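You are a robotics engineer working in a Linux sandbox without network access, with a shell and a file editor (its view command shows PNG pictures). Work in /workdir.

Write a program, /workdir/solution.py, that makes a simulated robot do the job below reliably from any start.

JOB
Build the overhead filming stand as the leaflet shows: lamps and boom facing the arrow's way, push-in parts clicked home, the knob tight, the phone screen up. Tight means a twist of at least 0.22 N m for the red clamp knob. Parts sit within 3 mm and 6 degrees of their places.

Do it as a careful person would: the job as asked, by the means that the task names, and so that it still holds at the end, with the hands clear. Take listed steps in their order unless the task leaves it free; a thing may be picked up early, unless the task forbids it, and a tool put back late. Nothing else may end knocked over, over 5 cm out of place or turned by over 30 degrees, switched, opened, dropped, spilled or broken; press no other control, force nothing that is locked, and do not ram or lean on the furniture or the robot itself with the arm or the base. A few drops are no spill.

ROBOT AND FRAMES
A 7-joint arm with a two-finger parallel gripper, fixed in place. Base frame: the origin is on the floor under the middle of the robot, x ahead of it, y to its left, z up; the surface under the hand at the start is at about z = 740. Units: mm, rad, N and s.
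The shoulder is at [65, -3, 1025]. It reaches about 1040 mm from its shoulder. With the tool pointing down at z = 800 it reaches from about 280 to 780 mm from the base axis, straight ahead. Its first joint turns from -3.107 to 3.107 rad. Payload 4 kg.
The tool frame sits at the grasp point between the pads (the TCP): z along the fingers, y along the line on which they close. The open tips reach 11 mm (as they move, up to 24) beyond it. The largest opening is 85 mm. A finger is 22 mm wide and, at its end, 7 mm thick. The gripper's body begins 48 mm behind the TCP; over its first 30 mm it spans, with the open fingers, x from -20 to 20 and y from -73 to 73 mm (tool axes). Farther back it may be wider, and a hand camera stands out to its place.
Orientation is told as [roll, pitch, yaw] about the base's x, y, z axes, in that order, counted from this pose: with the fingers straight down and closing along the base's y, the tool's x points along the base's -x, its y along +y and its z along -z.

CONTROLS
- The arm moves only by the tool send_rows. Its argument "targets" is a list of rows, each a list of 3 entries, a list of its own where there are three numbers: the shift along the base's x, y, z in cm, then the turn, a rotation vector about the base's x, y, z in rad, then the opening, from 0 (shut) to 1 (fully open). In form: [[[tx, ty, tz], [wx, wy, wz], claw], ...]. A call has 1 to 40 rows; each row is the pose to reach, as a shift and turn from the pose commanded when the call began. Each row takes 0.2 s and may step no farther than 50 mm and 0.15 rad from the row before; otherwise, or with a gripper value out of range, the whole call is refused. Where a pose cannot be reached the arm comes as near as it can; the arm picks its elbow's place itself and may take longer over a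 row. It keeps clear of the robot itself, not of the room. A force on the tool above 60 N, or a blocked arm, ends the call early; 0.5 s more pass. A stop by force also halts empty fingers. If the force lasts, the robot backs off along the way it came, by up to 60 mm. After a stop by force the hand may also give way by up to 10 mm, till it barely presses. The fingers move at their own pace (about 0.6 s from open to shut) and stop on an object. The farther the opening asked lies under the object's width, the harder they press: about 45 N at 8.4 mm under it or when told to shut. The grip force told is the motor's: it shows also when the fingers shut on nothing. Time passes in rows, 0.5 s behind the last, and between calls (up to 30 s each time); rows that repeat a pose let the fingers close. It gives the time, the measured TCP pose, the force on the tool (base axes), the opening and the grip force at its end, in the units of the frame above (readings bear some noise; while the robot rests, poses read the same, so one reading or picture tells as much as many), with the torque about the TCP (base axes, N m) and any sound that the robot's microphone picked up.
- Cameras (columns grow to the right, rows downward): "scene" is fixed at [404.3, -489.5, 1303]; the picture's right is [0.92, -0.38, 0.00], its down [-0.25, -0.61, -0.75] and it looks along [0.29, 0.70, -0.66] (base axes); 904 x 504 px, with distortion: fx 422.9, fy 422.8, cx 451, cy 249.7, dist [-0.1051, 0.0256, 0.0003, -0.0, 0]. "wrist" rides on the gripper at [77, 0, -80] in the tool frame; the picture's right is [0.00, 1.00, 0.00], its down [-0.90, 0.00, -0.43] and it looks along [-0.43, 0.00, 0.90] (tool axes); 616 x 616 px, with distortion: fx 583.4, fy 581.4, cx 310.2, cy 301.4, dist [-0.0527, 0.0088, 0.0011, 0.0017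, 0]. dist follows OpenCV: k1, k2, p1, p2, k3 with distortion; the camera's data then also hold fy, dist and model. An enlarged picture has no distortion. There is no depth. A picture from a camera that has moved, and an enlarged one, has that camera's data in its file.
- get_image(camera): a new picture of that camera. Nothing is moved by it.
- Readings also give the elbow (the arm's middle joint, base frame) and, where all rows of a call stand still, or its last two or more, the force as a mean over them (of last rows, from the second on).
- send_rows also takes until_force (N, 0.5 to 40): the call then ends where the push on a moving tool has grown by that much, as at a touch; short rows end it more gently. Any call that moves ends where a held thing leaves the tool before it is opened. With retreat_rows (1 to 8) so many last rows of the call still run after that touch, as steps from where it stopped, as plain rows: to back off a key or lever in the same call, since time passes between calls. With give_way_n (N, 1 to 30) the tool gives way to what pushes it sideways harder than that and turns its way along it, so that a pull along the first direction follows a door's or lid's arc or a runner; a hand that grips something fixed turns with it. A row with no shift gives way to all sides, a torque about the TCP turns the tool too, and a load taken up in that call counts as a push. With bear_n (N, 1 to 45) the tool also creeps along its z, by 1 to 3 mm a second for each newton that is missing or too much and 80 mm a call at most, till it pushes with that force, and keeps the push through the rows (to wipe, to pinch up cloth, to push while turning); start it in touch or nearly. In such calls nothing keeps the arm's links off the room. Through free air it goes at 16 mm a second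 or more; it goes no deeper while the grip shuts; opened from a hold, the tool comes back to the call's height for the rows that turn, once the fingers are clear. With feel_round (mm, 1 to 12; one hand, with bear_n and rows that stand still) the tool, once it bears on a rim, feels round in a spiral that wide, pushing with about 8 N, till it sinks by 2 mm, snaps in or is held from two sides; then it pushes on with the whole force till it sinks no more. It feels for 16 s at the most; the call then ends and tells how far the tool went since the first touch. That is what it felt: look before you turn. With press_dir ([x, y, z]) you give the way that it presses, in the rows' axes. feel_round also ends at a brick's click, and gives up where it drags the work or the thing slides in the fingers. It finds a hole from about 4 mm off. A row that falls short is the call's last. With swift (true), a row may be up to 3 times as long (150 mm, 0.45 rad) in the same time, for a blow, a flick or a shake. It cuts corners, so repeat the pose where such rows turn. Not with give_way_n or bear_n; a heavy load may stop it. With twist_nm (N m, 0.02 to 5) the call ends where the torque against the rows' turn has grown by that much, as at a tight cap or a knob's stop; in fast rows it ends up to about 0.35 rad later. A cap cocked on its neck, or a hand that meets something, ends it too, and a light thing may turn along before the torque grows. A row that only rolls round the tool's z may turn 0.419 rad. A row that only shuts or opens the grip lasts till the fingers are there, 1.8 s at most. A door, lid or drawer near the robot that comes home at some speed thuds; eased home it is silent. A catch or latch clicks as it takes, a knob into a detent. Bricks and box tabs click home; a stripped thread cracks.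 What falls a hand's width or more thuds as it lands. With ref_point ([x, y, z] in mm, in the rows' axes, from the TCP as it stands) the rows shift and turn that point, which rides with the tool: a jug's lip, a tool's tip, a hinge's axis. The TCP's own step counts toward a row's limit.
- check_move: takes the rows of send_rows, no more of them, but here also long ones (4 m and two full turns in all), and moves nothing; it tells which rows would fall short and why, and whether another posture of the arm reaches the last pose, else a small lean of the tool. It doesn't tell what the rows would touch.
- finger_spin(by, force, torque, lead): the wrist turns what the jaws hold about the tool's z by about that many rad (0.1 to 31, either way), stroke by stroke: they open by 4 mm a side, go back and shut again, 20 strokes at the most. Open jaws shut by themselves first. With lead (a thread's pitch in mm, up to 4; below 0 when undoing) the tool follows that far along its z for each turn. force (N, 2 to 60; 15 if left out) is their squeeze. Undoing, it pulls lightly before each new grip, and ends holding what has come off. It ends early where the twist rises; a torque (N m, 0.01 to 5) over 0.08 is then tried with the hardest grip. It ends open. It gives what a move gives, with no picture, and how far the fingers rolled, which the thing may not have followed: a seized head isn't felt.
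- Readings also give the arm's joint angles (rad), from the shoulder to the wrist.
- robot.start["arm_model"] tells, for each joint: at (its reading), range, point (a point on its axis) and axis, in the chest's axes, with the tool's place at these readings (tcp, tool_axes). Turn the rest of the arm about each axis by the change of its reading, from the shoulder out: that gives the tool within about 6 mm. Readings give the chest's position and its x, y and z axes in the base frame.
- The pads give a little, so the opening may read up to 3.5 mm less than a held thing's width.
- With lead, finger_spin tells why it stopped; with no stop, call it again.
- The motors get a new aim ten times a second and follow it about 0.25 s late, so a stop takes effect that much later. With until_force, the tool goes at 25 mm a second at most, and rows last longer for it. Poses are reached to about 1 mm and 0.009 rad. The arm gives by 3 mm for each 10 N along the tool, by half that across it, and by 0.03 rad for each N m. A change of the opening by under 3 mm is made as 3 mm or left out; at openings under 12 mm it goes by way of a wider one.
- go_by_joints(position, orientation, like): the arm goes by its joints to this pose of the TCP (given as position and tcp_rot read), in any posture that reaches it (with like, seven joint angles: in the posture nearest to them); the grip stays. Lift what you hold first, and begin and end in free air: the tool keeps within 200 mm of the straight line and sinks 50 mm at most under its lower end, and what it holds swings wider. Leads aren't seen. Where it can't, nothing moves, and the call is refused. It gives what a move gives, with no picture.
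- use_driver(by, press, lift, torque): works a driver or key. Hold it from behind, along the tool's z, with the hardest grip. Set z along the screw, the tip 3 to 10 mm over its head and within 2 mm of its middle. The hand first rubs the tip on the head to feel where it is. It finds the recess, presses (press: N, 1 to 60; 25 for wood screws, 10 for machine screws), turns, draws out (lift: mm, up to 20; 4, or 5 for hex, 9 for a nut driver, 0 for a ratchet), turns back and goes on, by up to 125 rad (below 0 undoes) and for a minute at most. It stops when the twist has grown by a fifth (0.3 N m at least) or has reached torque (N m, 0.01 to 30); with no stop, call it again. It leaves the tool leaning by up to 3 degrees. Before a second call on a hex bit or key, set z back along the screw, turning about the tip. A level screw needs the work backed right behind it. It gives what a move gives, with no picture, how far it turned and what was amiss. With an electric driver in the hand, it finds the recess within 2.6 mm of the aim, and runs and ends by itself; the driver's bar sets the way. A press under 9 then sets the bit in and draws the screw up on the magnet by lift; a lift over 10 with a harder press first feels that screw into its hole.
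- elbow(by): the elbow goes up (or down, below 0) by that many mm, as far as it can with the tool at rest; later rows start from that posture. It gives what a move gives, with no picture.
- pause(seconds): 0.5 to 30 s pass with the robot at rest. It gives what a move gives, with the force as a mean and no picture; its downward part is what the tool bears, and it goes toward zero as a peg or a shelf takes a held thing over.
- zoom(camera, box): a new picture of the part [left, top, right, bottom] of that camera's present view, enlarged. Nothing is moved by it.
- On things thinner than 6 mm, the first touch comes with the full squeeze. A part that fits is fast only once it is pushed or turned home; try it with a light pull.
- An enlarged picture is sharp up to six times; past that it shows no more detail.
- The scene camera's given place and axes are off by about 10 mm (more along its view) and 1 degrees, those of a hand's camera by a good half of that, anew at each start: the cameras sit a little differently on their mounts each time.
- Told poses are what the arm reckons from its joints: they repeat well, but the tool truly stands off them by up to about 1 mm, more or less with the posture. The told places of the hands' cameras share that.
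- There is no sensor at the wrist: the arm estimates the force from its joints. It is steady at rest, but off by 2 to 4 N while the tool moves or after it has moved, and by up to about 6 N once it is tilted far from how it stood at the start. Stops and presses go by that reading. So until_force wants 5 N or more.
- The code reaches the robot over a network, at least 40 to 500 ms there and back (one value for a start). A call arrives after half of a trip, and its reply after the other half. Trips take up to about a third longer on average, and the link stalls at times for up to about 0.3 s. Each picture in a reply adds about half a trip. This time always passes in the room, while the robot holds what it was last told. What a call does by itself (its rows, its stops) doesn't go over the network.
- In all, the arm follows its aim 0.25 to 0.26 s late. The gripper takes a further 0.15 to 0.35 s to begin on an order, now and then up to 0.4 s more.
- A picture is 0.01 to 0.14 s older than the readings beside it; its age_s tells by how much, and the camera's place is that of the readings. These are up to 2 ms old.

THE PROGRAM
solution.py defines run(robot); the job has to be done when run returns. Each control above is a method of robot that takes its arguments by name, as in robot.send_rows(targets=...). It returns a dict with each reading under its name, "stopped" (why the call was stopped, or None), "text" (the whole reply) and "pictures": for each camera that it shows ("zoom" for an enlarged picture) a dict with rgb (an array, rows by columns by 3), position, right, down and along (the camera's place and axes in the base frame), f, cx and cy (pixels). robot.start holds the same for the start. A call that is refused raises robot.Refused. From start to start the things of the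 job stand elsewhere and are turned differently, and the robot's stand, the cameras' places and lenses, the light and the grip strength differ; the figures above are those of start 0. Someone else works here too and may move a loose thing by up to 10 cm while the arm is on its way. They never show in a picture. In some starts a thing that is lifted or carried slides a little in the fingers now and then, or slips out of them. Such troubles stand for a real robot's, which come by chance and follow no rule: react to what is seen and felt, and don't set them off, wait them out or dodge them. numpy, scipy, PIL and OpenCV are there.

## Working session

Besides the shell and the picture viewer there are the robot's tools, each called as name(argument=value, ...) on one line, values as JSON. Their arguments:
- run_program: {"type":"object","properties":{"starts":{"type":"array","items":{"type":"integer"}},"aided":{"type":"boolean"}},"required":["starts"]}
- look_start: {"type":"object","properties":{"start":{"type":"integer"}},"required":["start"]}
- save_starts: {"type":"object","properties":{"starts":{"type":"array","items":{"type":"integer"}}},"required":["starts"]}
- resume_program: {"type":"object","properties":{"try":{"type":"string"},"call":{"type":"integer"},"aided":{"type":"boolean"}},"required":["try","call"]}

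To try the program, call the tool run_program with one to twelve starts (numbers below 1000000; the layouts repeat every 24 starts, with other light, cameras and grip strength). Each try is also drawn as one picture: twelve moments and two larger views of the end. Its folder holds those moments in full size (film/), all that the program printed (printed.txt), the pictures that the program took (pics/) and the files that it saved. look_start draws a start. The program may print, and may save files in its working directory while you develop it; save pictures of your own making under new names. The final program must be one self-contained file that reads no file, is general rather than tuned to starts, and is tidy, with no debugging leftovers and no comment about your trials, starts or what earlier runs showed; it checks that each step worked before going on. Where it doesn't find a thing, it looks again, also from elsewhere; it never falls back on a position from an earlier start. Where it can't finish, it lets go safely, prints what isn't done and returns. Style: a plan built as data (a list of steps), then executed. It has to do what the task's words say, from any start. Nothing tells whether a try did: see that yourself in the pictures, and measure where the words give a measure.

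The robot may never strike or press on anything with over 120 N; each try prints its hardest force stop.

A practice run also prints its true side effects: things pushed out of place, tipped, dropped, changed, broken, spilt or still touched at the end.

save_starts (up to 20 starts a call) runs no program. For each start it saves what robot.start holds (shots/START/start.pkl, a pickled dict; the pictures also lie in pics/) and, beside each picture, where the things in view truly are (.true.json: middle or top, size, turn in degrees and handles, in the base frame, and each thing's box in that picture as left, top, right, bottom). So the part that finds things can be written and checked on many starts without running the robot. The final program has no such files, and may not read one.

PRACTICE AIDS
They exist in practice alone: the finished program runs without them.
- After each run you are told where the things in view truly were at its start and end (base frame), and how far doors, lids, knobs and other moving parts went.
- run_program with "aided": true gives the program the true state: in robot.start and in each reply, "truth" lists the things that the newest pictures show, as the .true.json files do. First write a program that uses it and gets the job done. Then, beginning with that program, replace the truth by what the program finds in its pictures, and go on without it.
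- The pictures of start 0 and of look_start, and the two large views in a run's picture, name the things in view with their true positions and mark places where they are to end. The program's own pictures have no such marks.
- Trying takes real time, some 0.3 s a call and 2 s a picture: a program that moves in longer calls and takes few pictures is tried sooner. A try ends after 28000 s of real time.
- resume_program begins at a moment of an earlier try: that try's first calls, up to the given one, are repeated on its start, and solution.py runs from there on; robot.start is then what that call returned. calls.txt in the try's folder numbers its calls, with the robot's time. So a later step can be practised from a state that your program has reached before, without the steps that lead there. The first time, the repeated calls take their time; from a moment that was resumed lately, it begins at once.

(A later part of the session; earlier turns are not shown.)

```bash
cd /workdir; cat src/h_plan.py src/i_scout.py
```

```text
# ---------------------------------------------------------------- choosing grasps and ways

def round_about(count, first=0.0):
    return tuple(first + 2 * PI * k / count for k in range(count))


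@dataclass(frozen=True)
class Hold:
    """A way to take a part: the pads close on width mm at centre, with their tips bite mm beyond it.

    The tool may stand at one of the yaws, lean about the line of closing by an angle
    between the tilts, and stay higher by one of the rises.
    """
    centre: tuple
    width: float
    bite: float
    yaws: tuple
    tilts: tuple = (0, 0)
    rises: tuple = (0,)
    cost: float = 0.0

    def grip(self, yaw, tilt):
        """The tool's pose in the part's frame."""
        return (pose(self.centre) @ spin(yaw) @ pose(turn=(0, tilt, 0)) @ DOWN
                @ pose((0, 0, self.bite - tip_reach(self.width))))


LENGTHWISE, CROSSWISE = round_about(2), round_about(2, PI / 2)
BY_HEAD, BY_SHAFT = (0, 1.8), (1.0, 2.2)
HOLDS = {
    "microphone": [Hold((0, 0, 70), 24, 10, round_about(24), BY_HEAD, (0, 4, 7))],
    "lamp": [Hold((0, 0, 78), 36, 10, LENGTHWISE, BY_HEAD, (0, 4, 7)),
             Hold((0, 0, 85), 36, 6, LENGTHWISE, BY_HEAD, (0,), 0.8),
             Hold((0, 0, 78), 22.4, 10, CROSSWISE, BY_HEAD, (0, 4, 7))],
    "column": [Hold((0, 0, 137), 34, 12, round_about(4), BY_HEAD, (0, 4, 9)),
               Hold((0, 0, 105), 20, 9, round_about(4), BY_SHAFT, (0, 4), 0.3)],
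    "boom": [Hold((x, 0, 10), 32, 7, LENGTHWISE, (0, 0.65), (0, 3), cost) for x, cost in ((0, 0), (28, 0.1), (55, 0.6))],
    "knob": [Hold((0, 0, 8), 40.6, 4.5, round_about(12, PI / 12), (0, 0), (0, 2))],
    "weight": [Hold((0, 0, 7), 38, 4.5, round_about(24), (0, 0), (0, 2))],
    "cradle": [Hold((0, 0, 14.5), 40, 6, CROSSWISE, (0, 0), (0, 2.5)),
               *(Hold((0, y, 17.5), 67, 8, CROSSWISE, (0, 0), (0, 4), 0.7) for y in (48, -48))],
    "phone": [Hold((0, y, 4), 58, 6.5, CROSSWISE, (0, 0), (0, 2, 3.5), abs(y) / 40) for y in (0, 12, -12)],
}
TALL = ("microphone", "lamp", "column")
TILTS = np.arange(-24, 25) * 0.09
BACK_OFF, LIFT, HOVER = 65.0, 30.0, 40.0
PARKING = [(x, y, -BOARD_THICKNESS) for y in (-185, -235) for x in range(-360, 361, 40)]


@dataclass
class Grasp:
    """The tool's pose in a part's frame, the opening to come with, and where the part is to go.

    across is the hold's line of closing in the part's frame; the pads may stand off it by the angle skew,
    and their middle aside mm off the part's.
    """
    hold: Hold
    grip: np.ndarray
    across: np.ndarray
    skew: float = 0.0
    aside: float = 0.0
    cost: float = 0.0
    opening: float = OPEN
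    seat: np.ndarray = None

    @property
    def widest(self):
        return self.hold.width * np.cos(self.skew) + 22 * np.sin(self.skew)


def backed(T, by):
    return T @ pose((0, 0, -by))


def shortfall(value, wanted):
    """A cost that is 0 from the wanted value up, 1 at nothing, and without end below."""
    return np.inf if value < 0 else max(0.0, 1 - value / wanted) ** 2


class Planner:
    """Finds tool poses that the arm reaches and that keep the hand clear."""

    def __init__(self, arm, bench):
        self.arm, self.bench = arm, bench

    def strain(self, poses):
        """The cost of being near the end of the arm's reach or of the wrist's turn."""
        spare = min(self.arm.spare(T) for T in poses)
        return shortfall(spare, 20) + 0.3 * shortfall(PI - abs(self.arm.roll(poses[0])), 0.3)

    def crowding(self, poses, gap, part):
        """The cost of the hand's nearness to things other than the part."""
        hand = hand_shape(round(gap))
        fixed = min(clearance(hand, T, self.bench.obstacles(part), 2) for T in poses)
        if fixed < 0.5:
            return np.inf
        return 2 * shortfall(min(clearance(hand, T, self.bench.delicate(part), 18) for T in poses) - 2, 16)

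    def neat_grasps(self, part):
        """Grasps that hold a part squarely, as fitting it asks."""
        rise = part.pose[2, :3]
        for hold in HOLDS[part.kind]:
            tilts = TILTS[(np.abs(TILTS) >= hold.tilts[0]) & (np.abs(TILTS) <= hold.tilts[1])]
            for yaw, tilt, up in itertools.product(hold.yaws, tilts, hold.rises):
                grip = hold.grip(yaw, tilt)
                grip = shifted(grip, up * (rise - (rise @ grip[:3, 1]) * grip[:3, 1]))
                head_in_view = 0.3 < -tilt < 1.1
                yield Grasp(hold, grip, grip[:3, 1], cost=hold.cost + abs(tilt) + 0.06 * up + 0.3 * head_in_view)

    def rough_grasps(self, part, count):
        """Random grasps at any tilt, askew and off the middle, which do to get a part out of a tight spot."""
        rise, holds, dice = part.pose[2, :3], HOLDS[part.kind], np.random.default_rng(count)
        for hold in dice.choice(holds, count):
            square = hold.grip(dice.choice(hold.yaws), dice.uniform(-PI, PI))
            across, tip = square[:3, 1], tip_reach(hold.width)
            if rise @ square[:3, 2] > -0.2 or abs(rise @ across) > 0.8:
                continue
            turn = dice.normal(0, 0.22) * rise + dice.normal(0, 0.15) * unit(np.cross(rise, across))
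            aside = dice.integers(2) * dice.uniform(-0.5, 0.5) * max(0, OPEN - hold.width - 10)
            grip = turned(square, turn, hold.centre) @ pose((0, aside, -dice.uniform(0, hold.bite / 2)))
            corners = apply(part.pose @ grip, np.c_[rect(22, hold.width + 2 * abs(aside) + 25), np.full(4, tip)])
            grip = shifted(grip, max(0, dice.uniform(2, 5) + (self.bench.ground(corners) - corners[:, 2]).max()) * rise)
            x, _, z = apply(inverse(grip), hold.centre)
            if abs(x) < 9 and z < tip and length(turn) < 0.6:
                cost = hold.cost + 0.5 + 2 * length(turn) + 0.03 * abs(aside) + 0.08 * (hold.bite - tip + z)
                yield Grasp(hold, grip, across, length(turn), aside, cost)

    def taking(self, part, grasp):
        """The cost of the room at the part, with the best opening for it."""
        tool, best = part.pose @ grasp.grip, (np.inf, OPEN)
        way = [backed(tool, back) for back in np.linspace(0, BACK_OFF, 4)]
        closed = self.crowding([tool, shifted(tool, LIFT * UP)], grasp.hold.width, part)
        for side, cost in ((10, 0.0), (6, 0.15), (3.5, 0.5)):
            gap = min(OPEN, grasp.widest + 2 * (side + abs(grasp.aside)))
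            if closed + cost < closed + best[0]:
                if all(clearance(hand_shape(round(gap)), T, [(part.shape, part.pose)], 3) > 2.5 for T in way):
                    best = min(best, (cost + self.crowding(way, gap, part), gap))
        return best[0] + closed, best[1]

    def placing(self, part, grasp, seats, depth, sink):
        """The cost of the best of the seats for a grasp, and that seat."""
        ways = [[shifted(seat @ grasp.grip, up * UP) for up in (sink, depth + HOVER)] for seat in seats]
        ways = [[*way, backed(way[0], BACK_OFF)] for way in ways]
        strains = [self.strain(way) + 0.01 * length(turn_between(part.pose, seat)) + 0.6 * (1 - abs(seat[2, 2]))
                   + abs(seat[:2, 2] @ unit(seat[:2, 3])) for way, seat in zip(ways, seats)]
        best = np.inf, None
        for k in np.argsort(strains):
            if strains[k] < best[0]:
                cost = strains[k] + self.crowding(ways[k], grasp.widest + 10, part)
                cost += self.crowding(ways[k][:1], grasp.hold.width, part)
                best = (cost, seats[k]) if cost < best[0] else best
        return best

    def best(self, part, grasps, seats, depth=0.0, sink=0.0, most=np.inf):
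        """The best of the grasps, if one costs under most; seats gives the places that a grasp may bring the part to."""
        grasps, best = [grasp for grasp in grasps if (part.pose @ grasp.grip)[2, 2] < -0.25], None
        for grasp in grasps:
            tool = part.pose @ grasp.grip
            grasp.cost += 0.3 * (1 + tool[2, 2]) + self.strain([tool, backed(tool, BACK_OFF), shifted(tool, LIFT * UP)])
        for grasp in sorted(grasps, key=lambda grasp: grasp.cost):
            if grasp.cost >= most:
                break
            cost, grasp.opening = self.taking(part, grasp)
            grasp.cost += cost
            if grasp.cost < most:
                cost, grasp.seat = self.placing(part, grasp, seats(grasp), depth, sink)
                grasp.cost += cost
                best, most = (grasp, grasp.cost) if grasp.cost < most else (best, most)
        return best

    def grasp(self, part, seats, depth=0.0, sink=0.0, most=np.inf):
        """The best neat grasp that brings a part to one of the seats."""
        return self.best(part, self.neat_grasps(part), lambda grasp: seats, depth, sink, most)

    def parking(self, part, most=np.inf):
        """The best grasp that brings a part to an open spot."""
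        spots = self.open_spots(part)
        for count in (3000, 60000):
            grasps = [*self.neat_grasps(part), *self.rough_grasps(part, count)]
            grasp = self.best(part, grasps, lambda grasp: self.rests(part, grasp, spots), most=most)
            if grasp or most < np.inf:
                return grasp

    def open_spots(self, part):
        """The two most open spots on the table in front of the board."""
        taken = np.vstack([apply(T, other.corners) for other, T in self.bench.others(part)])[:, :2]

        def cost(spot):
            room = np.linalg.norm(taken - spot[:2], axis=1).min() - part.shape.radius
            return 9 * shortfall(room, 70) + abs(length(spot[:2]) - 480) / 200 + length(spot - part.middle) / 1000

        return sorted(apply(self.bench.board, PARKING), key=cost)[:2]

    def rests(self, part, grasp, spots):
        """The poses in which a grasp can leave a part at the spots. A tall part is stood up only if it stood before."""
        tips = {"knob": (0, 1, -1), "weight": (0, 2)}.get(part.kind, (0,))
        if part.kind in TALL:
            tips = (1, -1, 0) if part.pose[2, 2] > 0.99 and not grasp.skew else (1, -1)
        seats = []
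        for spot, tip, yaw in itertools.product(spots, tips, round_about(12, heading(self.bench.board[:3, 0]))):
            T = spin(yaw) @ pose(turn=tip * PI / 2 * grasp.across)
            corners = apply(T, part.shape.corners)
            shift = spot - np.r_[apply(T, part.shape.middle)[:2], corners[:, 2].min()]
            if (T @ grasp.grip)[2, 2] < -0.25 and not self.bench.over(corners + shift, BOARD, 8).any():
                seats.append(shifted(T, shift))
        return seats

    def touch(self, point):
        """The pose in which the shut fingers touch a point from above."""
        poses = [leaning(point + tip_reach(0) * UP, (0, 0, 0), yaw) for yaw in round_about(12)]
        return min(poses, key=lambda T: self.strain([T]) + self.crowding([shifted(T, 3 * UP)], 0, None)
                   + 0.1 * length(turn_between(T, self.arm.aim)))

    def vantage(self, target, distance, aside, slant, but=None):
        """A pose with a free view of the target, as near as may be to the wanted bearing and slant."""
        changes = itertools.product(np.arange(-8, 9) * 0.25, np.arange(-8, 8) * 0.08, (0, 50))
        for turn, tip, farther in sorted(changes, key=lambda c: abs(c[0]) + 2.5 * abs(c[1]) + c[2] / 150):
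            T = viewing(target, distance + farther, heading(target) + aside + turn, slant + tip)
            if self.arm.spare(T) > 10 and clearance(hand_shape(round(OPEN)), T, self.bench.obstacles(), 35) >= 35:
                eye = apply(T, CAMERA[:3, 3])
                above = target + 25 * unit(eye - target)
                if not any(shape.hides(apply(inverse(U), eye), apply(inverse(U), [above]))[0]
                           for shape, U in self.bench.things(but) if but):
                    return T
        raise Trouble("no place to look from")

    def raised(self, T, height):
        """T at a height, drawn in or out as far as the arm's reach asks."""
        out = unit(T[:3, 3] * [1, 1, 0])
        poses = (shifted(T, max(0, height - T[2, 3]) * UP + by * out) for by in sorted(range(-300, 200, 15), key=abs))
        return next((U for U in poses if self.arm.spare(U) > min(8, self.arm.spare(T) - 1)), None)

    def room(self, poses):
        """The least room that the hand, and the part in it, have at the poses."""
        arm, obstacles = self.arm, self.bench.obstacles(self.arm.load)
        bodies = [(hand_shape(round(max(arm.gap, arm.opening))), np.eye(4))]
        bodies += [(arm.load.shape, inverse(arm.grip))] if arm.load else []
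        least = 25.0
        for T, (shape, place) in itertools.product(poses, bodies):
            least = clearance(shape, T @ place, obstacles, least) if least > 0 else least
        return least

    def arch(self, start, goal):
        """The best way up, across and down, or None."""
        best = np.inf, None
        lowest = max(start[2, 3], goal[2, 3])
        for height in (0, *np.arange(lowest, max(lowest + 1, 1260), 40)):
            a, b = self.raised(start, height), self.raised(goal, height)
            if a is None or b is None or height / 2000 > best[0]:
                continue
            up, down = between(start, a, step=30), between(b, goal, step=30)
            across = between(a, b, self.arm.turns_to([start, *up, *between(a, b), *down]))
            poses = [*up, *across, *down] if height else across
            if min(self.arm.spare(T) for T in poses) > -3:
                cost = max(height, lowest) / 2000 + 2 * shortfall(self.room(across), 25)
                cost += shortfall(self.room([*up, *down]), 12)
                best = (cost, poses) if cost < best[0] else best
        return best[1]

    def route(self, goal):
        """Poses that take the hand to the goal; out of tight spots and into them it moves along its own axis."""
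        start = self.arm.aim
        for out, back in sorted(itertools.product((0, 80, 160), repeat=2), key=sum):
            leaving = [backed(start, by) for by in range(20, out + 1, 20)]
            coming = [backed(goal, by) for by in range(back - 20, -1, -20)]
            if self.room(leaving + coming) > 0 and all(self.arm.spare(T) > -3 for T in leaving + coming):
                poses = self.arch(backed(start, out), backed(goal, back))
                if poses:
                    return leaving + poses + coming
        raise Trouble("no free way")

    def go(self, goal):
        self.arm.follow(self.route(goal))


# ---------------------------------------------------------------- looking

FOOT_VIEWS = [(0.6, 0.85), (1.6, 0.05), (PI, 0.15), (-1.6, 0.75), (-0.5, 0.4)]
SURVEY = [(330, 90, -0.6, 0.5), (170, 110, -0.5, 0.4), (10, 110, -0.3, 0.4), (-150, 110, -0.9, 0.45),
          (-300, 110, -0.2, 0.5), (-330, -120, -0.3, 0.3), (-150, -150, -0.9, 0.3), (40, -150, -0.4, 0.15),
          (260, -120, -0.9, 0.4)]
WIDE_SURVEY = [(480, 0, -0.3, 0.5), (360, 280, -0.3, 0.7), (100, 200, -1.2, 0.6), (0, 220, 0.9, 0.7),
               (-100, 220, -0.3, 0.7), (-280, 300, -0.3, 0.7), (-450, 250, -0.3, 0.6), (-520, 0, -0.3, 0.5)]
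KIT_SHAPE = Shape(FOOT.solids + BOARD.solids, 3.0)
ALL_YAWS = np.radians(np.arange(0, 360, 3))


def visit(arm, goal):
    """Moves high above the table, before anything is known of what stands on it."""
    arm.follow(between(arm.aim, goal, arm.turns_to(between(arm.aim, goal))))


def foot_guesses(arm):
    """Rough poses of the foot: from the fixed camera, then from the wrist camera all round the robot."""
    yield spot_foot(View(arm.robot.start["pictures"]["scene"]), (0, 0), 800, 6.0, ALL_YAWS, 420)[0]
    found = []
    for bearing in np.radians(np.arange(120, -121, -30)):
        target = apply(spin(bearing), (560, 0, TABLE_HEIGHT))
        visit(arm, viewing(target, 480, bearing - 0.3, 0.5))
        found.append(spot_foot(arm.look(), target, 200, 4.0, ALL_YAWS, 110))
    yield from (T for T, _ in sorted(found, key=second, reverse=True)[:3])


def find_foot(arm):
    """The foot's pose and close views of it, which also tell how the wrist camera sits on its mount."""
    visit(arm, shifted(arm.aim, max(0, 1040 - arm.aim[2, 3]) * UP))
    for foot in foot_guesses(arm):
        out = heading(foot[:3, 3])
        visit(arm, viewing(apply(foot, (0, 0, 20)), 420, out + 0.6, 0.55))
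        foot, share = fit_foot(arm.look(), foot, 90)
        if share > 0.35:
            views = []
            for aside, slant in FOOT_VIEWS:
                visit(arm, viewing(apply(foot, (0, 0, 20)), 370 if slant < 0.6 else 430, out + aside, slant))
                views.append(arm.look(apply(foot, FOOT.corners), 15))
            return guess_mount([fit_foot(view, foot, 40)[0] for view in views], views, arm.mount), views
    raise Trouble("the foot was not found")


class Scout:
    """Keeps the bench's model up to date by looking."""

    def __init__(self, arm):
        foot, close = find_foot(arm)
        self.arm, self.bench = arm, Bench(foot)
        self.planner = Planner(arm, self.bench)
        views = self.tour(SURVEY)
        self.bench.board = self.bench.foot.pose = calibrate(KIT_SHAPE, foot, close + views, arm.mount)
        self.bench.leaflet = self.bench.board @ LEAFLET_PLACE
        self.bench.fit_leaflet(views)
        self.survey(views)

    def glance(self, target, distance, aside, slant, part=None):
        self.planner.go(self.planner.vantage(target, distance, aside, slant, part))
        return self.arm.look()

    def tour(self, stops):
        return [self.glance(apply(self.bench.board, (x, y, 20)), 450, aside, slant) for x, y, aside, slant in stops]

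    def survey(self, views):
        """Searches views of the board for the missing parts, then the whole table."""
        self.bench.search(views, RESTS[:1], GOOD_MERIT)
        if self.bench.missing():
            self.bench.search(views + self.tour(WIDE_SURVEY))
        note("survey", self.bench)

    def seek(self, place=None):
        """Looks for the missing parts round a place, then everywhere."""
        bench = self.bench
        if place is not None:
            x, y, _ = apply(inverse(bench.board), place)
            views = self.tour([(x + dx, min(y + dy, 220), aside, 0.5) for dx, dy, aside in
                               ((60, 40, -1.2), (-60, 40, -0.3), (-60, -60, -1.0), (60, -60, 0.5))])
            bench.review(views)
            bench.search(views)
            note("seek", bench)
        if bench.missing():
            views = self.tour(SURVEY)
            bench.review(views)
            self.survey(views)

    def locate(self, part):
        """Fits a loose part anew from two sides and checks its neighbours; seeks what is no longer there."""
        place = part.middle
        views = [self.glance(place, 380, aside, 0.6, part) for aside in (-1.4, -0.25)]
        T, worth = self.bench.settle(part, part.pose, views)
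        note("locate", part, T, worth, views)
        part.pose = T if worth > LEAST_MERIT else None
        lost = len(self.bench.missing()) - (part.pose is None)
        self.bench.review(views)
        if len(self.bench.missing()) > lost:
            self.seek(place)
            return False
        return True

    def inspect(self, part, seat):
        """Fits a part near a seat from two sides, and with it the stand; gives its pose, or None if it is not there."""
        bench = self.bench
        views = [self.glance(apply(seat, part.shape.middle), 300, aside, 0.8, part) for aside in (-1.4, -0.25)]
        T, worth = max((bench.refit(part, shifted(seat, up * UP), views, (3, *FINE), (np.eye(3), (2, 2, 3, 0.03, 0.03, 0.1)))
                        for up in (0, 4)), key=second)
        note("inspect", part, T, worth, views)
        if part.kind == "lamp":
            T = max(T, T @ spin(PI), key=lambda U: bench.yellowness(part, U, views))
        for other in bench.parts:
            if other.fitted and other is not part and other.kind in ("boom", "cradle"):
                U, good = bench.refit(other, other.pose, views, (3, *FINE), (np.eye(3), (1.5, 1.5, 0.7, 0.02, 0.02, 0.02)))
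                note("stand", other, U, good, views)
                other.pose = U if good > LEAST_MERIT else other.pose
        return T if worth > LEAST_MERIT else None
```

```bash
cd /workdir; cat src/j_job.py
```

```text
# ---------------------------------------------------------------- the job

@dataclass(frozen=True)
class Step:
    """Puts a part at a seat in the frame of an earlier step's part.

    The part goes depth mm in. The hand leaves it short mm above the seat, and finish names what takes it home.
    """
    name: str
    kind: str
    host: str
    seat: tuple
    depth: float
    finish: str = None
    short: float = 0.0


PLAN = [
    Step("microphone", "microphone", "foot", (-40, -43, 13), 12, "press"),
    Step("left lamp", "lamp", "foot", (44, 45, 13), 12, "press"),
    Step("right lamp", "lamp", "foot", (44, -45, 13), 12, "press"),
    Step("column", "column", "foot", (8, 0, 12), 28, "press"),
    Step("boom", "boom", "column", (0, 0, 141), 26),
    Step("knob", "knob", "column", (0, 0, 161), 6.5, "screw", 5.5),
    Step("lower weight", "weight", "boom", (PIN, 0, 20), 34),
    Step("upper weight", "weight", "boom", (PIN, 0, 34), 20),
    Step("cradle", "cradle", "boom", (SLOT, 0, 8), 12, "press", 4.5),
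    Step("phone", "phone", "cradle", (0, 0, 17), 6.5),
]
ATTEMPTS = 5
AWKWARD = 1.3
TOPS = {"microphone": 84, "lamp": 92, "column": 167.5, "knob": 14, "cradle": 17}
PUSHES = (13, 17, 21, 25, 29, 33, 38)
THREAD_PITCH = 1.25
TIGHT = 0.33
PRELOAD = 3.0


def alike(kind, seat):
    """The poses that are as right for a part as its seat."""
    return [seat @ spin(angle) for angle in round_about(FOLDS[kind] or 12)]


def misfit(kind, seat, T):
    """How far a part's pose is off its seat: sideways and upwards in mm, and in rad."""
    D = inverse(seat) @ T
    yaw = wrap(FOLDS[kind] * heading(D[:3, 0])) / max(FOLDS[kind], 1)
    return length(D[:2, 3]), D[2, 3], float(np.hypot(yaw, length(swing(UP, D[:3, 2]))))


class Builder:
    """Carries out steps. stand holds the parts that are at their seats, by their steps' names."""

    def __init__(self, scout):
        self.scout, self.arm, self.bench, self.planner = scout, scout.arm, scout.bench, scout.planner
        self.stand = {"foot": self.bench.foot}
        self.checked, self.parked = {}, set()
        self.grasp = None

    def seat(self, step):
        return self.stand[step.host].pose @ pose(step.seat)

    # ------------------------------------------------------------ taking and leaving

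    def close_on(self, part, grasp):
        """Looks once more from close by, then closes the fingers on a part."""
        arm, self.grasp = self.arm, grasp
        arm.opening = grasp.opening
        self.planner.go(backed(part.pose @ grasp.grip, BACK_OFF))
        view = arm.look()
        T, worth = self.bench.refit(part, part.pose, [view], FINE[:-1], (np.eye(3), (1, 1, 0.5, 0.01, 0.01, 0.03)))
        note("before grasp", part, T, worth, [view])
        if worth < 0.8 * LEAST_MERIT:
            raise Trouble(f"the {part.kind} is not where it was")
        part.pose = T
        if arm.line(part.pose @ grasp.grip, until_force=10):
            raise Trouble("the hand met something")
        arm.open_to(0)
        if not grasp.hold.width - 4 < arm.gap < max(grasp.widest, grasp.hold.width) + 2.5 + 15 * grasp.skew:
            raise Trouble(f"the fingers closed to {arm.gap} mm on the {part.kind}")
        arm.load, arm.width, arm.grip = part, grasp.hold.width, grasp.grip @ pose((0, -grasp.aside, 0))

    def take(self, part, grasp):
        self.close_on(part, grasp)
        self.arm.line(shifted(self.arm.aim, LIFT * UP))

    def measure(self, host=None):
        """Fits the held part, which may have slid in the fingers, and its host in one picture; tells if that worked."""
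        arm, bench, part = self.arm, self.bench, self.arm.load
        view = arm.look(apply(arm.aim @ inverse(arm.grip), part.shape.corners), 22)
        tool = view.hand[0][1]
        part.pose = tool @ inverse(arm.grip)
        fits = [bench.refit(part, part.pose, [view], FINE, (tool[:3, :3], (1, 0.7, 1, 0.01, 0.02, 0.015)))]
        for x, z, tilt in ((0, 0, 0), (0, 5, 0), (0, -5, 0), (4, 0, 0), (-4, 0, 0), (0, 0, 0.12), (0, 0, -0.12)):
            guess = tool @ pose((x, 0, z), (0, tilt, 0)) @ inverse(arm.grip)
            fits.append(bench.refit(part, guess, [view], (4, 3, *FINE), (tool[:3, :3], (5, 0.7, 5, 0.01, 0.15, 0.015))))
        T, worth = max(fits, key=second)
        T, worth = fits[0] if fits[0][1] > 0.93 * worth else (T, worth)
        note("in hand", part, T, worth, [view])
        if worth < 0.7 * LEAST_MERIT:
            return False
        part.pose, arm.grip = T, inverse(T) @ tool
        if host:
            T, worth = bench.refit(host, host.pose, [view], FINE, (np.eye(3), (1, 1, 0.3, 0.001, 0.001, 0.004)))
            note("host", host, T, worth, [view])
            host.pose = T if worth > 0.7 * LEAST_MERIT else host.pose
        return True

    def let_go(self):
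        arm = self.arm
        arm.load.pose, arm.load = arm.tool @ inverse(arm.grip), None
        arm.open_to(arm.gap + 14)
        arm.line(backed(arm.aim, BACK_OFF))

    def set_down(self, seat):
        """Puts the held part down on the table."""
        arm = self.arm
        self.planner.go(shifted(seat @ arm.grip, HOVER * UP))
        if not self.grasp.skew:
            self.measure()
        if not arm.line(shifted(seat @ arm.grip, 6 * UP), until_force=7):
            arm.line(shifted(seat @ arm.grip, -4 * UP), step=3, until_force=6)
        self.let_go()

    def park(self, part, most=np.inf):
        """Moves a part to an open spot, if that costs less than most."""
        grasp = self.planner.parking(part, most)
        note("park", part.kind, grasp)
        if grasp:
            self.take(part, grasp)
            self.set_down(grasp.seat)
            self.parked.add(part)
        return grasp

    # ------------------------------------------------------------ looking ahead

    def later_cost(self, part, steps):
        """What taking a part will cost once the steps before its own have made the stand bigger."""
        future = copy.copy(self.bench)
        last = max(k for k, step in enumerate(steps) if step.kind == part.kind)
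        gone = {step.kind for step in steps[:last]} - {part.kind}
        future.parts = [other for other in self.bench.parts if other.fitted or other.kind not in gone]
        poses = {name: other.pose for name, other in self.stand.items()}
        for step in steps[:last]:
            poses[step.name] = poses[step.host] @ pose(step.seat)
            future.parts.append(Part(step.kind, poses[step.name], True))
        step = steps[last]
        seats = alike(part.kind, poses[step.host] @ pose(step.seat))
        grasp = Planner(self.arm, future).grasp(part, seats, step.depth, step.short, 3 * AWKWARD)
        return grasp.cost if grasp else np.inf

    def clear_ahead(self, steps):
        """Parks the parts that the growing stand would keep the hand from."""
        for part in self.bench.loose():
            if part.kind in (*TALL, steps[0].kind) or part.pose is None:
                continue
            if part in self.checked and length(self.checked[part] - part.middle) < 6:
                continue
            cost = self.later_cost(part, steps)
            note("ahead", part.kind, cost)
            if cost > AWKWARD and self.planner.parking(part, cost - 0.5):
                while part.pose is not None and not self.scout.locate(part):
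                    pass
                if part.pose is None:
                    continue
                cost = self.later_cost(part, steps)
                if cost > AWKWARD:
                    self.park(part, min(cost - 0.5, 2 * AWKWARD))
                    continue
            if cost <= AWKWARD:
                self.checked[part] = part.middle

    # ------------------------------------------------------------ putting a part in

    def choose(self, step):
        """A part for the step and a grasp that takes it to its seat, after parking it if need be."""
        for _ in range(6):
            if not self.bench.loose(step.kind):
                self.scout.seek()
            if not self.bench.loose(step.kind):
                raise Trouble(f"no {step.kind} was found")
            if not all(part.pose is not None and self.scout.locate(part) for part in self.bench.loose(step.kind)):
                continue
            choices = [(part, self.planner.grasp(part, alike(step.kind, self.seat(step)), step.depth, step.short))
                       for part in self.bench.loose(step.kind)]
            part, grasp = min(choices, key=lambda choice: choice[1].cost if choice[1] else np.inf)
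            note("grasp", grasp)
            if not grasp:
                if not any(self.park(part) for part, _ in choices):
                    break
            elif grasp.cost < 2 * AWKWARD or part in self.parked or not self.park(part, grasp.cost - AWKWARD):
                turn = inverse(self.seat(step)) @ grasp.seat
                part.pose, grasp.grip, grasp.across = part.pose @ inverse(turn), turn @ grasp.grip, apply(turn, grasp.across)
                return part, grasp
        raise Trouble(f"no way to take the {step.kind}")

    def insert(self, step):
        """Lines the held part up over its seat and slides it in, feeling for the hole if it stays on the rim."""
        arm, part, host = self.arm, self.arm.load, self.stand[step.host]

        def above(height):
            return shifted(self.seat(step) @ arm.grip, height * UP)

        def height():
            return arm.tool[2, 3] - above(0)[2, 3]

        over = above(step.depth + HOVER)
        self.planner.go(over if step.host == "foot" else over @ pose((0, 35, 0)))
        for _ in range(3):
            if not self.measure(host):
                raise Trouble(f"the {step.kind} is not seen in the hand")
            arm.line(above(step.depth + HOVER))
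            arm.line(above(step.depth + 4), until_force=7)
            self.measure(host)
            arm.line(above(step.depth + 2), until_force=7)
            arm.line(above(step.short - 2), step=5, until_force=7)
            note("lowered", height())
            if height() > step.short + 3:
                arm.bear(12, 5, feel_round=3)
                arm.line(arm.tool)
                note("felt", height())
            self.measure(host)
            aside, up, turn = misfit(step.kind, self.seat(step), part.pose)
            note("misfit", aside, up, turn)
            if aside < 2 and up < step.short + 3.5 and turn < 0.1:
                return
            arm.line(shifted(arm.aim, (step.depth - up + HOVER) * UP))
        raise Trouble(f"the {step.kind} did not go in")

    def push(self, part, way=-UP):
        """Pushes on a part's top with the shut finger tips, harder and harder until something clicks."""
        arm, snaps = self.arm, self.arm.snaps
        touch = self.planner.touch(apply(part.pose, (0, 0, TOPS[part.kind])))
        arm.open_to(0)
        self.planner.go(shifted(touch, 25 * UP))
        arm.look()
        arm.line(shifted(touch, 5 * UP), until_force=7)
        arm.line(shifted(touch, -7 * UP), step=4, until_force=7)
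        for force in PUSHES:
            if arm.snaps == snaps:
                arm.bear(force, 12, way)
                note("pressed", force, arm.tool[2, 3] - touch[2, 3], arm.snaps, arm.pops)
        arm.line(shifted(arm.aim, (touch[2, 3] + 40 - arm.aim[2, 3]) * UP))
        arm.open_to(OPEN)

    def clicked(self):
        """Whether all the push-in parts of the stand are home."""
        return self.arm.snaps - self.arm.pops >= sum(step.finish == "press" for step in PLAN if step.name in self.stand)

    def secure(self):
        """Pushes the column home again if work on the boom has levered it out."""
        if not self.clicked() and "column" in self.stand:
            self.push(self.stand.get("knob", self.stand["column"]))
        return self.clicked()

    def press(self, step, part):
        """Clicks a part home. On the boom the push slants towards the column, to spare that some of the leverage."""
        if not self.clicked():
            self.push(part, -UP - 0.2 * (step.host == "boom") * self.seat(step)[:3, 0])
        if not self.secure():
            self.stand.pop(step.name).fitted = False
            raise Trouble(f"the {part.kind} did not click")

    def screw(self, step, part):
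        """Turns the knob down in half turns, leaning on it so that the column stays in its socket."""
        arm, seat = self.arm, self.seat(step)
        axis, free = seat[:3, 3], []

        def roll(angle, sink, stride, **options):
            start, count = arm.aim, int(np.ceil(abs(angle) / stride))
            return arm.send([shifted(turned(start, angle * u * UP, axis), -sink * u * UP)
                             for u in np.arange(1, count + 1) / count], **options)

        def twist():
            return arm.reading["ft_torque"][2] - np.median(free or [0.1])

        def tighten():
            twists = []
            while len(twists) < 15 and (len(twists) < 5 or max(twists[-2:]) > 0.15):
                roll(-0.04, 0, 0.015)
                twists.append(twist())
                note("twist", twists[-1])
                if len(twists) > 1 and min(twists[-2:]) > TIGHT:
                    return True

        if not arm.load:
            grasp = self.planner.grasp(part, [part.pose], 0)
            if not grasp:
                raise Trouble("no way to take the knob")
            self.close_on(part, grasp)
        arm.load, level = None, arm.tool[2, 3]
        for _ in range(18):
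            arm.line(shifted(arm.aim, (level - PRELOAD - arm.aim[2, 3]) * UP))
            angle = np.clip(arm.reading["joint angles"][6] + 2.2, 0.1, PI)
            stopped = roll(-angle, THREAD_PITCH * angle / (2 * PI), 0.09, twist_nm=0.22)
            level = max(level - THREAD_PITCH * angle / (2 * PI), (seat @ arm.grip)[2, 3])
            tight = False
            if stopped or twist() > 0.17:
                arm.line(shifted(arm.aim, (level - PRELOAD - arm.aim[2, 3]) * UP))
                tight = tighten()
            else:
                free.append(arm.reading["ft_torque"][2])
            note("stroke", twist(), arm.pops, arm.tool[:3, 3] - (seat @ arm.grip)[:3, 3], arm.reading["wrist_force"], arm.gap)
            if abs(arm.gap - arm.width) > 4:
                break
            arm.open_to(arm.width + 12)
            if tight:
                arm.line(backed(arm.aim, BACK_OFF))
                return
            arm.line(shifted(arm.aim, np.r_[axis[:2], level] - arm.aim[:3, 3]))
            roll(np.round((1.5 - arm.reading["joint angles"][6]) / (PI / 6)) * PI / 6, 0, 0.3)
            arm.open_to(0)
        raise Trouble("the knob did not get tight")

    # ------------------------------------------------------------ a whole step

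    def confirm(self, step, part, slack=0.0):
        """Looks whether a part sits at its seat. If it does not, it counts as loose again."""
        seat = self.seat(step)
        if not FOLDS[step.kind] and part.pose is not None:
            seat = seat @ spin(heading((inverse(seat) @ part.pose)[:3, 0]))
        part.pose = T = self.scout.inspect(part, seat)
        if T is not None:
            aside, up, turn = misfit(step.kind, self.seat(step), T)
            note("result", aside, up, turn)
        part.fitted = T is not None and aside < 2.5 and abs(up) < 2.5 + slack and turn < 0.09
        if part.fitted:
            part.pose = T if slack or step.kind in ("boom", "cradle") else halfway(T, seat)
            self.stand[step.name] = part
        else:
            self.stand.pop(step.name, None)
        return part.fitted

    def perform(self, steps):
        step = steps[0]
        if step.name not in self.stand:
            self.clear_ahead(steps)
            part, grasp = self.choose(step)
            self.take(part, grasp)
            self.insert(step)
            self.stand[step.name], part.fitted = part, True
            if step.finish != "screw":
                self.let_go()
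        part = self.stand[step.name]
        if step.finish:
            getattr(self, step.finish)(step, part)
        if not self.secure():
            raise Trouble("the column is not home")
        if not self.confirm(step, part):
            raise Trouble(f"the {step.name} is not in its place")

    def recover(self, step):
        """Frees the hand after a trouble, and looks what has become of the part."""
        arm, place = self.arm, self.arm.tool[:3, 3]
        part = arm.load or self.stand.get(step.name)
        arm.width = 0
        arm.send([arm.aim] * 4)
        if arm.load and not part.fitted and arm.gap > 4:
            arm.width = arm.gap
            arm.line(shifted(arm.aim, (step.depth + LIFT) * UP), until_force=15)
            self.grasp.grip = arm.grip
            seat = self.planner.placing(part, self.grasp, self.planner.rests(part, self.grasp, self.planner.open_spots(part)), 0, 0)[1]
            if seat is None:
                raise Trouble(f"no place to put the {part.kind} down")
            return self.set_down(seat)
        arm.load = None
        if arm.opening < arm.gap + 5:
            arm.open_to(arm.gap + 14)
        arm.line(backed(arm.aim, BACK_OFF), until_force=15)
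        arm.open_to(OPEN)
        if part:
            part.pose = part.pose if part.fitted else None
            near = part.kind == step.kind and length((place - self.seat(step)[:3, 3])[:2]) < 70
            if not (near and self.confirm(step, part, step.short + 2)) and part.pose is None:
                self.scout.seek(place)

    def attempt(self, action, *arguments):
        try:
            action(*arguments)
            return True
        except (Trouble, self.arm.robot.Refused) as trouble:
            print(f"trouble: {trouble}")
            return False

    def build(self, steps):
        """Works through the steps; gives those that are not done."""
        for k, step in enumerate(steps):
            note("STEP", PLAN.index(step))
            for _ in range(ATTEMPTS):
                if self.attempt(self.perform, steps[k:]):
                    break
                if not any(self.attempt(self.recover, step) for _ in range(3)):
                    return steps[k:]
            else:
                return steps[k:]
        return []

    def withdraw(self):
        """Sets down what the hand may still hold, right where it is, and takes the hand away."""
        arm = self.arm
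        if arm.load:
            arm.width = 0
            arm.line(shifted(arm.aim, -300 * UP), until_force=7)
            self.let_go()
        arm.open_to(OPEN)
        self.planner.go(self.planner.vantage(apply(self.bench.foot.pose, (0, 0, 100)), 450, -0.3, 0.5))


def run(robot):
    left = PLAN
    try:
        builder = Builder(Scout(Arm(robot)))
        left = builder.build(PLAN)
        builder.withdraw()
    except (Trouble, robot.Refused) as trouble:
        print(f"trouble: {trouble}")
    print("not done: " + ", ".join(step.name for step in left) if left else "the stand is built")
```

```bash
cd /workdir; cat dev/x_note.py dev/build.py dev/lib.py dev/truth.py dev/ed.py; cat dev/t13.py; cat dev/t22.py
```

```text
import pickle as _pickle, os as _os, traceback as _tb
from PIL import Image as _Image
np.set_printoptions(precision=2, suppress=True, linewidth=170)
_n = [0, 0]
_O = {}
import time as _time
_T = {}; _t0 = _time.time(); _log = open('log.txt', 'w')
def _show(T): return f"{T[:3,3]} rpy {Rotation.from_matrix(T[:3,:3]).as_euler('xyz',degrees=True).round(1)}"
def _pack(views): return [(v.K, v.told, v.hand[0][1], v.gap, cv2.imencode('.jpg', v.rgb, [1, 95])[1]) for v in views]
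def _state():
    b, arm = _O['bench'], _O['arm']
    return dict(board=b.board, leaflet=b.leaflet, mount=arm.mount, parts=[(p.kind, p.pose, p.fitted) for p in b.parts], aim=arm.aim, gap=arm.gap, opening=arm.opening, snaps=arm.snaps, pops=arm.pops)
def note(what, *a):
    if a and isinstance(a[0], Part) and len(a) == 4:
        part, T, worth, views = a
        _n[0] += 1
        was = T if part.pose is None else part.pose
        print(f"  [{_n[0]}] {what} {part.kind} m {worth:.2f} d {T[:3,3]-was[:3,3]} {np.degrees(turn_between(was,T)).round(1)} at {_show(T)}")
        ims = []
        for v in views:
            im = v.rgb.copy()
            p = visible_edges(part.shape, T, v, _O['bench'].things(part), 500)[0]
            for q in v.project(apply(T, p))[0]:
                cv2.circle(im, tuple(int(x) for x in np.round(q * 16)), 10, (0, 255, 0), -1, cv2.LINE_AA, 4)
            ims.append(im)
        _Image.fromarray(np.hstack(ims)).save(f"n{_n[0]:03d}_{what.replace(' ','_')}_{part.kind}.jpg", quality=85)
        _pickle.dump(dict(_state(), what=what, kind=part.kind, T=T, prior=part.pose, index=_O['bench'].parts.index(part) if part in _O['bench'].parts else None, views=_pack(views)), open(f"n{_n[0]:03d}.pkl", "wb"))
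    elif a and isinstance(a[0], Bench):
        print(' ', what, '; '.join(f"{p.kind[:4]} " + ('MISSING' if p.pose is None else f"{p.middle.round().astype(int)} t{np.degrees(np.arccos(min(1,p.pose[2,2]))):.0f}") for p in a[0].parts if not p.fitted))
    elif what == 'STEP':
        B = _O['builder']
        print(f"STEP {a[0]} {PLAN[a[0]].name} after call {_n[1]} t {B.arm.reading['t']} wall {_time.time()-_t0:.0f} cpu {_time.process_time():.0f}", {k: round(v) for k, v in _T.items()})
        _pickle.dump(dict(_state(), step=a[0], call=_n[1], stand={k: B.bench.parts.index(p) for k, p in B.stand.items()}, shoulder=B.arm.shoulder,
                          lens=(B.arm.lens.K, B.arm.lens.rgb.shape)), open(f"state{a[0]}.pkl", "wb"))
    else:
        print(" ", what, *[f"cost {x.cost:.2f} w {x.hold.width} skew {x.skew:.2f} open {x.opening} grip {_show(x.grip @ DOWN)}" if isinstance(x, Grasp) else round(float(x), 2) if isinstance(x, float) else x for x in a])
def _keep(cls, name):
    old = cls.__init__
    def init(self, *a): _O[name] = self; old(self, *a)
    cls.__init__ = init
_keep(Arm, 'arm'); _keep(Bench, 'bench'); _keep(Builder, 'builder')
_view = Arm.view
def _view2(self, picture):
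    v = _view(self, picture); v.gap = self.gap; return v
Arm.view = _view2
_search = Bench.search
def _search2(self, views, *a):
    _n[0] += 1
    _pickle.dump(dict(_state(), what='search', views=_pack(views)), open(f"n{_n[0]:03d}.pkl", "wb"))
    print(f"  [{_n[0]}] search for", [p.kind for p in self.missing()], 'in', len(views), 'views')
    return _search(self, views, *a)
Bench.search = _search2
class _Spy:
    def __init__(self, robot): self._r = robot
    def __getattr__(self, name):
        f = getattr(self._r, name)
        if name in ('start', 'Refused'): return f
        def call(**k):
            t0 = _time.time(); r = f(**k); _n[1] += 1; _T[name] = _T.get(name, 0) + _time.time() - t0
            if name == 'send_rows':
                _log.write(f"{_n[1]} t {r['t']} rows {len(k['targets'])} p {r['position']} rot {r['tcp_rot']} F {r['wrist_force']} M {r['ft_torque']} gap {r['finger_gap']} q {r['joint angles']} stop {r['stopped']}\n"); _log.flush()
            opts = {a: b for a, b in k.items() if a not in ('targets', 'press_dir')}
            if name == 'send_rows':
                extra = [l for l in r['text'].split('\n') if not any(l.startswith(x) for x in ('t:', 'position', 'tcp_rot', 'wrist_force', 'ft_torque', 'finger_gap', 'grip_force', 'joint', 'elbow', 'chest', 'mean'))]
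                if 'bear_n' in opts or extra:
                    print(f"      > {_n[1]} t {r['t']} {opts} F {r['wrist_force']} Mz {r['ft_torque'][2]} gap {r['finger_gap']} p {r['position']}", ' | '.join(extra).replace("the commanded pose now lies on the row's line, as far along as the tool got", '').replace('the force on the tool changed by as much as was asked', 'force')[:260])
            return r
        return call
_run = run
def run(robot):
    robot = _Spy(robot)
    if not RESUME:
        return _run(robot)
    d = _pickle.load(open(RESUME, 'rb')); _n[1] = d['call']
    arm = Arm.__new__(Arm); _O['arm'] = arm
    arm.robot, arm.reading, arm.aim, arm.opening, arm.mount, arm.snaps, arm.pops, arm.shoulder = robot, robot.start, d['aim'], d['opening'], d['mount'], d.get('snaps', d.get('clicks')), d.get('pops', 0), d['shoulder']
    arm.load = arm.grip = None; arm.width = 0
    K, size = d['lens']
    arm.lens = View(dict(f=K[0,0], fy=K[1,1], cx=K[0,2], cy=K[1,2], rgb=np.zeros(size, np.uint8), position=[0,0,0], right=[1,0,0], down=[0,1,0], along=[0,0,1]))
    b = Bench(d['board']); b.leaflet = d['leaflet']
    for p, (k, T, f) in zip(b.parts, d['parts']): p.pose, p.fitted = T, f
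    sc = Scout.__new__(Scout); sc.arm, sc.bench, sc.planner = arm, b, Planner(arm, b)
    B = Builder(sc); B.stand = {k: b.parts[i] for k, i in d['stand'].items()}
    print('left', [s.name for s in B.build(PLAN[d['step']:])]); B.withdraw()
"""build.py [resume state file] -> debug solution.py ; build.py final -> clean solution.py"""
import glob,sys,re
s=''.join(open(f).read().rstrip()+'\n\n\n' for f in sorted(glob.glob('/workdir/src/*.py')))
s=re.sub(r'\n{4,}','\n\n\n',s)
if sys.argv[1:]==['final']:
    s=re.sub(r'^ *note\(.*\)\n','',s,flags=re.M)
else:
    s+=f'RESUME = {(sys.argv[1:] or [None])[0]!r}\n'+open('/workdir/dev/x_note.py').read()
open('/workdir/solution.py','w').write(s.rstrip()+'\n')
compile(s,'solution.py','exec')
import glob,json,pickle,sys,os
import numpy as np
np.set_printoptions(precision=3,suppress=True,linewidth=160)
from PIL import Image
for _f in sorted(glob.glob('/workdir/src/*.py')): exec(compile(open(_f).read(),_f,'exec'))
def loadpic(path):
    c=json.load(open(path.replace('.png','.json')))
    c['rgb']=np.array(Image.open(path).convert('RGB'))
    return c
def draw(view,items,others=(),scale=1,colour=(0,255,0),img=None):
    im=cv2.resize(view.rgb,None,fx=scale,fy=scale,interpolation=cv2.INTER_CUBIC) if img is None else img
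    for sh,T in items:
        p,a,s=visible_edges(sh,T,view,others,5000)
        if len(p)==0: continue
        for q in view.project(apply(T,p))[0]:
            cv2.circle(im,tuple(int(x) for x in np.round(((q+.5)*scale-.5)*16)),10,colour,-1,cv2.LINE_AA,4)
    return im
def sheet(ims,out,cols=3,w=None):
    if w: ims=[cv2.resize(i,(w,int(i.shape[0]*w/i.shape[1])),interpolation=cv2.INTER_AREA) for i in ims]
    H=max(i.shape[0] for i in ims);W=max(i.shape[1] for i in ims);n=(len(ims)+cols-1)//cols
    M=np.zeros((H*n,W*cols,3),np.uint8)
    for k,i in enumerate(ims): M[k//cols*H:k//cols*H+i.shape[0],k%cols*W:k%cols*W+i.shape[1]]=i
    Image.fromarray(M).save(out)
def show(T): return f"{T[:3,3].round(2)} rpy {Rotation.from_matrix(T[:3,:3]).as_euler('xyz',degrees=True).round(2)}"
def fitdims(make,dims,cases,free=None,reaches=(2,1.2,.7,.4,.3,.2,.2),others=(),slack=None):
    """cases: list of [T, views]; joint fit of dims and poses"""
    dims=dict(dims); free=free or list(dims); d0=dict(dims)
    for reach in reaches:
        sh=make(**dims)
        every=lambda s:[x for so in s.solids for x in (so,*so.holes)]
        ends=lambda s:[np.vstack(c) for c in zip(*(x.edges[:2] for x in every(s)))]
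        a,b=ends(sh); Ds=[]
        for k in free:
            a2,b2=ends(make(**{**dims,k:dims[k]+.01})); Ds.append(((a2-a)/.01,(b2-b)/.01))
        nf=len(free); n=nf+6*len(cases); A=np.zeros((n,n)); B=np.zeros(n)
        A[range(nf),range(nf)]=1/2.**2; B[:nf]=[(d0[k]-dims[k])/4 for k in free]
        for ci,c in enumerate(cases):
            T=c[0]; about=apply(T,sh.middle); o=nf+6*ci
            A[range(o,o+6),range(o,o+6)]+=1/np.array(c[2] if len(c)>2 else [10,10,10,.2,.2,.2])**2
            for v in c[1]:
                e=visible_edges(sh,T,v,others,3000)
                if len(e[0])<6: continue
                P,N,off,w=edge_terms(v,T,e,reach)
                u=(((e[0][:,None]-a)*(b-a)).sum(2)/((b-a)**2).sum(1).clip(1e-9)).clip(0,1)
                dist=np.linalg.norm(a+u[...,None]*(b-a)-e[0][:,None],axis=2); j=dist.argmin(1); u=u[np.arange(len(j)),j][:,None]
                J=np.zeros((len(P),n)); Nl=N@T[:3,:3]
                for i,(da,db) in enumerate(Ds): J[:,i]=((da[j]*(1-u)+db[j]*u)*Nl).sum(1)
                J[:,o:o+6]=slopes(P,N,about)
                A+=J.T@(J*w[:,None]); B+=J.T@(off*w)
        x=np.linalg.solve(A,B); sd=np.sqrt(np.diag(np.linalg.inv(A)))
        for i,k in enumerate(free): dims[k]+=x[i]
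        for ci,c in enumerate(cases): c[0]=nudged(c[0],x[nf+6*ci:nf+6*ci+6],apply(c[0],sh.middle))
    print({k:f'{dims[k]:.2f}±{sd[i]:.2f}' for i,k in enumerate(free)})
    return dims
def loadsurvey(path):
    d=pickle.load(open(path,'rb')); d['mount']=np.eye(4); d['views']={}
    for e in d['log']:
        K=e['K']; T=e['told']
        v=View(dict(f=K[0,0],fy=K[1,1],cx=K[0,2],cy=K[1,2],rgb=cv2.imdecode(e['jpg'],1),position=T[:3,3],right=T[:3,0],down=T[:3,1],along=T[:3,2]),d['mount'],[(finger_shape(round(e['gap'])),T@inverse(d['camera']))])
        v.tool=e['tool']; d['views'].setdefault(e['kind'],[]).append(v)
    return d
def loadnote(path):
    d=pickle.load(open(path,'rb')); V=[]
    for K,T,tool,gap,jpg in d['views']:
        V.append(View(dict(f=K[0,0],fy=K[1,1],cx=K[0,2],cy=K[1,2],rgb=cv2.imdecode(jpg,1),position=T[:3,3],right=T[:3,0],down=T[:3,1],along=T[:3,2]),d['mount'],[(finger_shape(round(gap)),tool)]))
    d['views']=V
    return d
import json
NAMES={'steel counterweight':'weight','wooden boom':'boom','red phone':'phone','small fill lamp':'lamp','small microphone':'microphone','square column':'column','red clamp knob':'knob','yellow phone cradle':'cradle'}
def truth(s):
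    th={}
    for cam in ('scene','wrist'):
        for t in json.load(open(f'/workdir/shots/{s}/pics/000_{cam}.true.json'))['things']:
            if t['name'] in NAMES: th[(t['name'],tuple(t['centre']))]=dict(t,kind=NAMES[t['name']])
    return list(th.values())
def sub(path, old, new, count=1):
    path='/workdir/src/'+path if '/' not in path else path
    s=open(path).read(); assert old in s, (path, old); open(path,'w').write(s.replace(old,new,count))
exec(open('/workdir/dev/lib.py').read())
import time
def note(*a): pass
C=pickle.load(open('dev/calib.pkl','rb'))
class R:
    def __init__(s,n): s.start=pickle.load(open(f'shots/{n}/start.pkl','rb'))
class S: pass
def c(g): return round(g.cost,2) if g else None
for s in map(int,sys.argv[1:]):
    F,m,L=C[s]; b=Bench(F); b.leaflet=L; arm=Arm(R(s)); pl=Planner(arm,b)
    for p,(k,T) in zip(b.parts[1:],pickle.load(open(f'dev/bench{s}.pkl','rb'))[-10:]): p.pose=T
    sc=S(); sc.arm,sc.bench,sc.planner=arm,b,pl; sc.locate=lambda p:True
    B=Builder(sc)
    def park(part,most=np.inf):
        t=time.time(); g=pl.parking(part,most); print('      park',part.kind,c(g),'most',round(most,2), g and (apply(inverse(F),g.seat[:3,3]).round(),g.seat[:3,2].round(1),'skew',round(g.skew,2),'aside',round(g.aside),'tool z',(part.pose@g.grip)[:3,2].round(2),'w',g.hold.width,round(g.opening)),round(time.time()-t),'s')
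        if g:
            arm.aim=viewing(apply(F,(0,0,0)),450,0,.5); arm.reading=dict(arm.reading,finger_gap=85); arm.reading['joint angles']=[0]*6+[arm.roll(arm.aim)]; arm.opening=g.opening; t=time.time()
            try:
                w=pl.route(backed(part.pose@g.grip,BACK_OFF)); print('        way in',len(w),round(pl.room(w),1),round(time.time()-t))
                arm.aim=shifted(part.pose@g.grip,LIFT*UP); arm.reading=dict(arm.reading,finger_gap=g.hold.width); arm.reading['joint angles']=[0]*6+[arm.roll(arm.aim)]; arm.opening=0; arm.load,arm.grip=part,g.grip@pose((0,-g.aside,0))
                w=pl.route(shifted(g.seat@arm.grip,HOVER*UP)); print('        way out',len(w),round(pl.room(w),1),round(time.time()-t))
            except Trouble as e: print('!!!',e)
            arm.load=None
        if g: part.pose=g.seat; B.parked.add(part)
        return g
    B.park=park; sc.seek=lambda *a:None
    print('start',s); line=''
    for k,step in enumerate(PLAN):
        t=time.time(); B.clear_ahead(PLAN[k:]); t0=time.time()-t; t=time.time()
        try:
            p,g=B.choose(step)
        except Trouble as e:
            print('   !!!',step.name,e,round(time.time()-t,1)); p=(b.loose(step.kind) or b.missing())[0]; p.pose=B.stand[step.host].pose@pose(step.seat); p.fitted=True; B.stand[step.name]=p; continue
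        t1=time.time()-t
        arm.aim=shifted(p.pose@g.grip,LIFT*UP); arm.reading=dict(arm.reading,finger_gap=g.hold.width); arm.reading['joint angles']=[0]*6+[arm.roll(arm.aim)]; arm.opening=0; arm.load,arm.grip=p,g.grip
        try: w=pl.route(shifted(B.seat(step)@g.grip,(step.depth+HOVER)*UP)); r=''
        except Trouble as e: r='!!!'+str(e)
        arm.load=None
        line+=' | %s %.2f t%.0f %.0f+%.0fs%s'%(step.kind[:3],g.cost,np.degrees(np.arccos(min(1,-g.grip[2,2]))),t0,t1,r)
        p.pose=B.seat(step); p.fitted=True; B.stand[step.name]=p
    print(line)
exec(open('/workdir/dev/lib.py').read())
import time
def note(*a): pass
C=pickle.load(open('dev/calib.pkl','rb'))
class R:
    def __init__(s,n): s.start=pickle.load(open(f'shots/{n}/start.pkl','rb'))
s=0
F,m,L=C[s]; b=Bench(F); b.leaflet=L; arm=Arm(R(s)); pl=Planner(arm,b)
for p,(k,T) in zip(b.parts[1:],pickle.load(open(f'dev/bench{s}.pkl','rb'))[-10:]): p.pose=T
p=[q for q in b.parts if q.kind=='lamp' and q.pose[2,2]<.5][0]
print(show(F),show(L),show(p.pose),'in leaflet frame',apply(inverse(L),apply(p.pose,(0,0,78))), 'shoulder',arm.shoulder)
rows=[]
for g in [*pl.neat_grasps(p),*pl.rough_grasps(p)]:
    T=p.pose@g.grip
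    if T[2,2]>-.25: continue
    sp=min(arm.spare(U) for U in (T,backed(T,BACK_OFF),shifted(T,LIFT*UP)))
    if sp<-15: continue
    hand=hand_shape(round(g.widest+8))
    names=['board','leaflet','table','wall','easel']
    O=[(BOARD,b.board),(LEAFLET,b.leaflet),*b.obstacles(p)[-3:]]
    cl=[min(clearance(hand,U,[o],20) for U in (T,backed(T,BACK_OFF))) for o in O]
    own=clearance(hand,T,[(p.shape,p.pose)],5)
    rows.append((min(*cl,sp,own),f"w{g.hold.width} skew {g.skew:.2f} z {T[:3,2].round(2)} x {T[:3,0].round(2)} y {T[:3,1].round(2)} spare {sp:.0f} cl {np.round(cl,1)} own {own:.1f}"))
for r in sorted(rows,reverse=True)[:25]: print(r[1])
print(len(rows))
```

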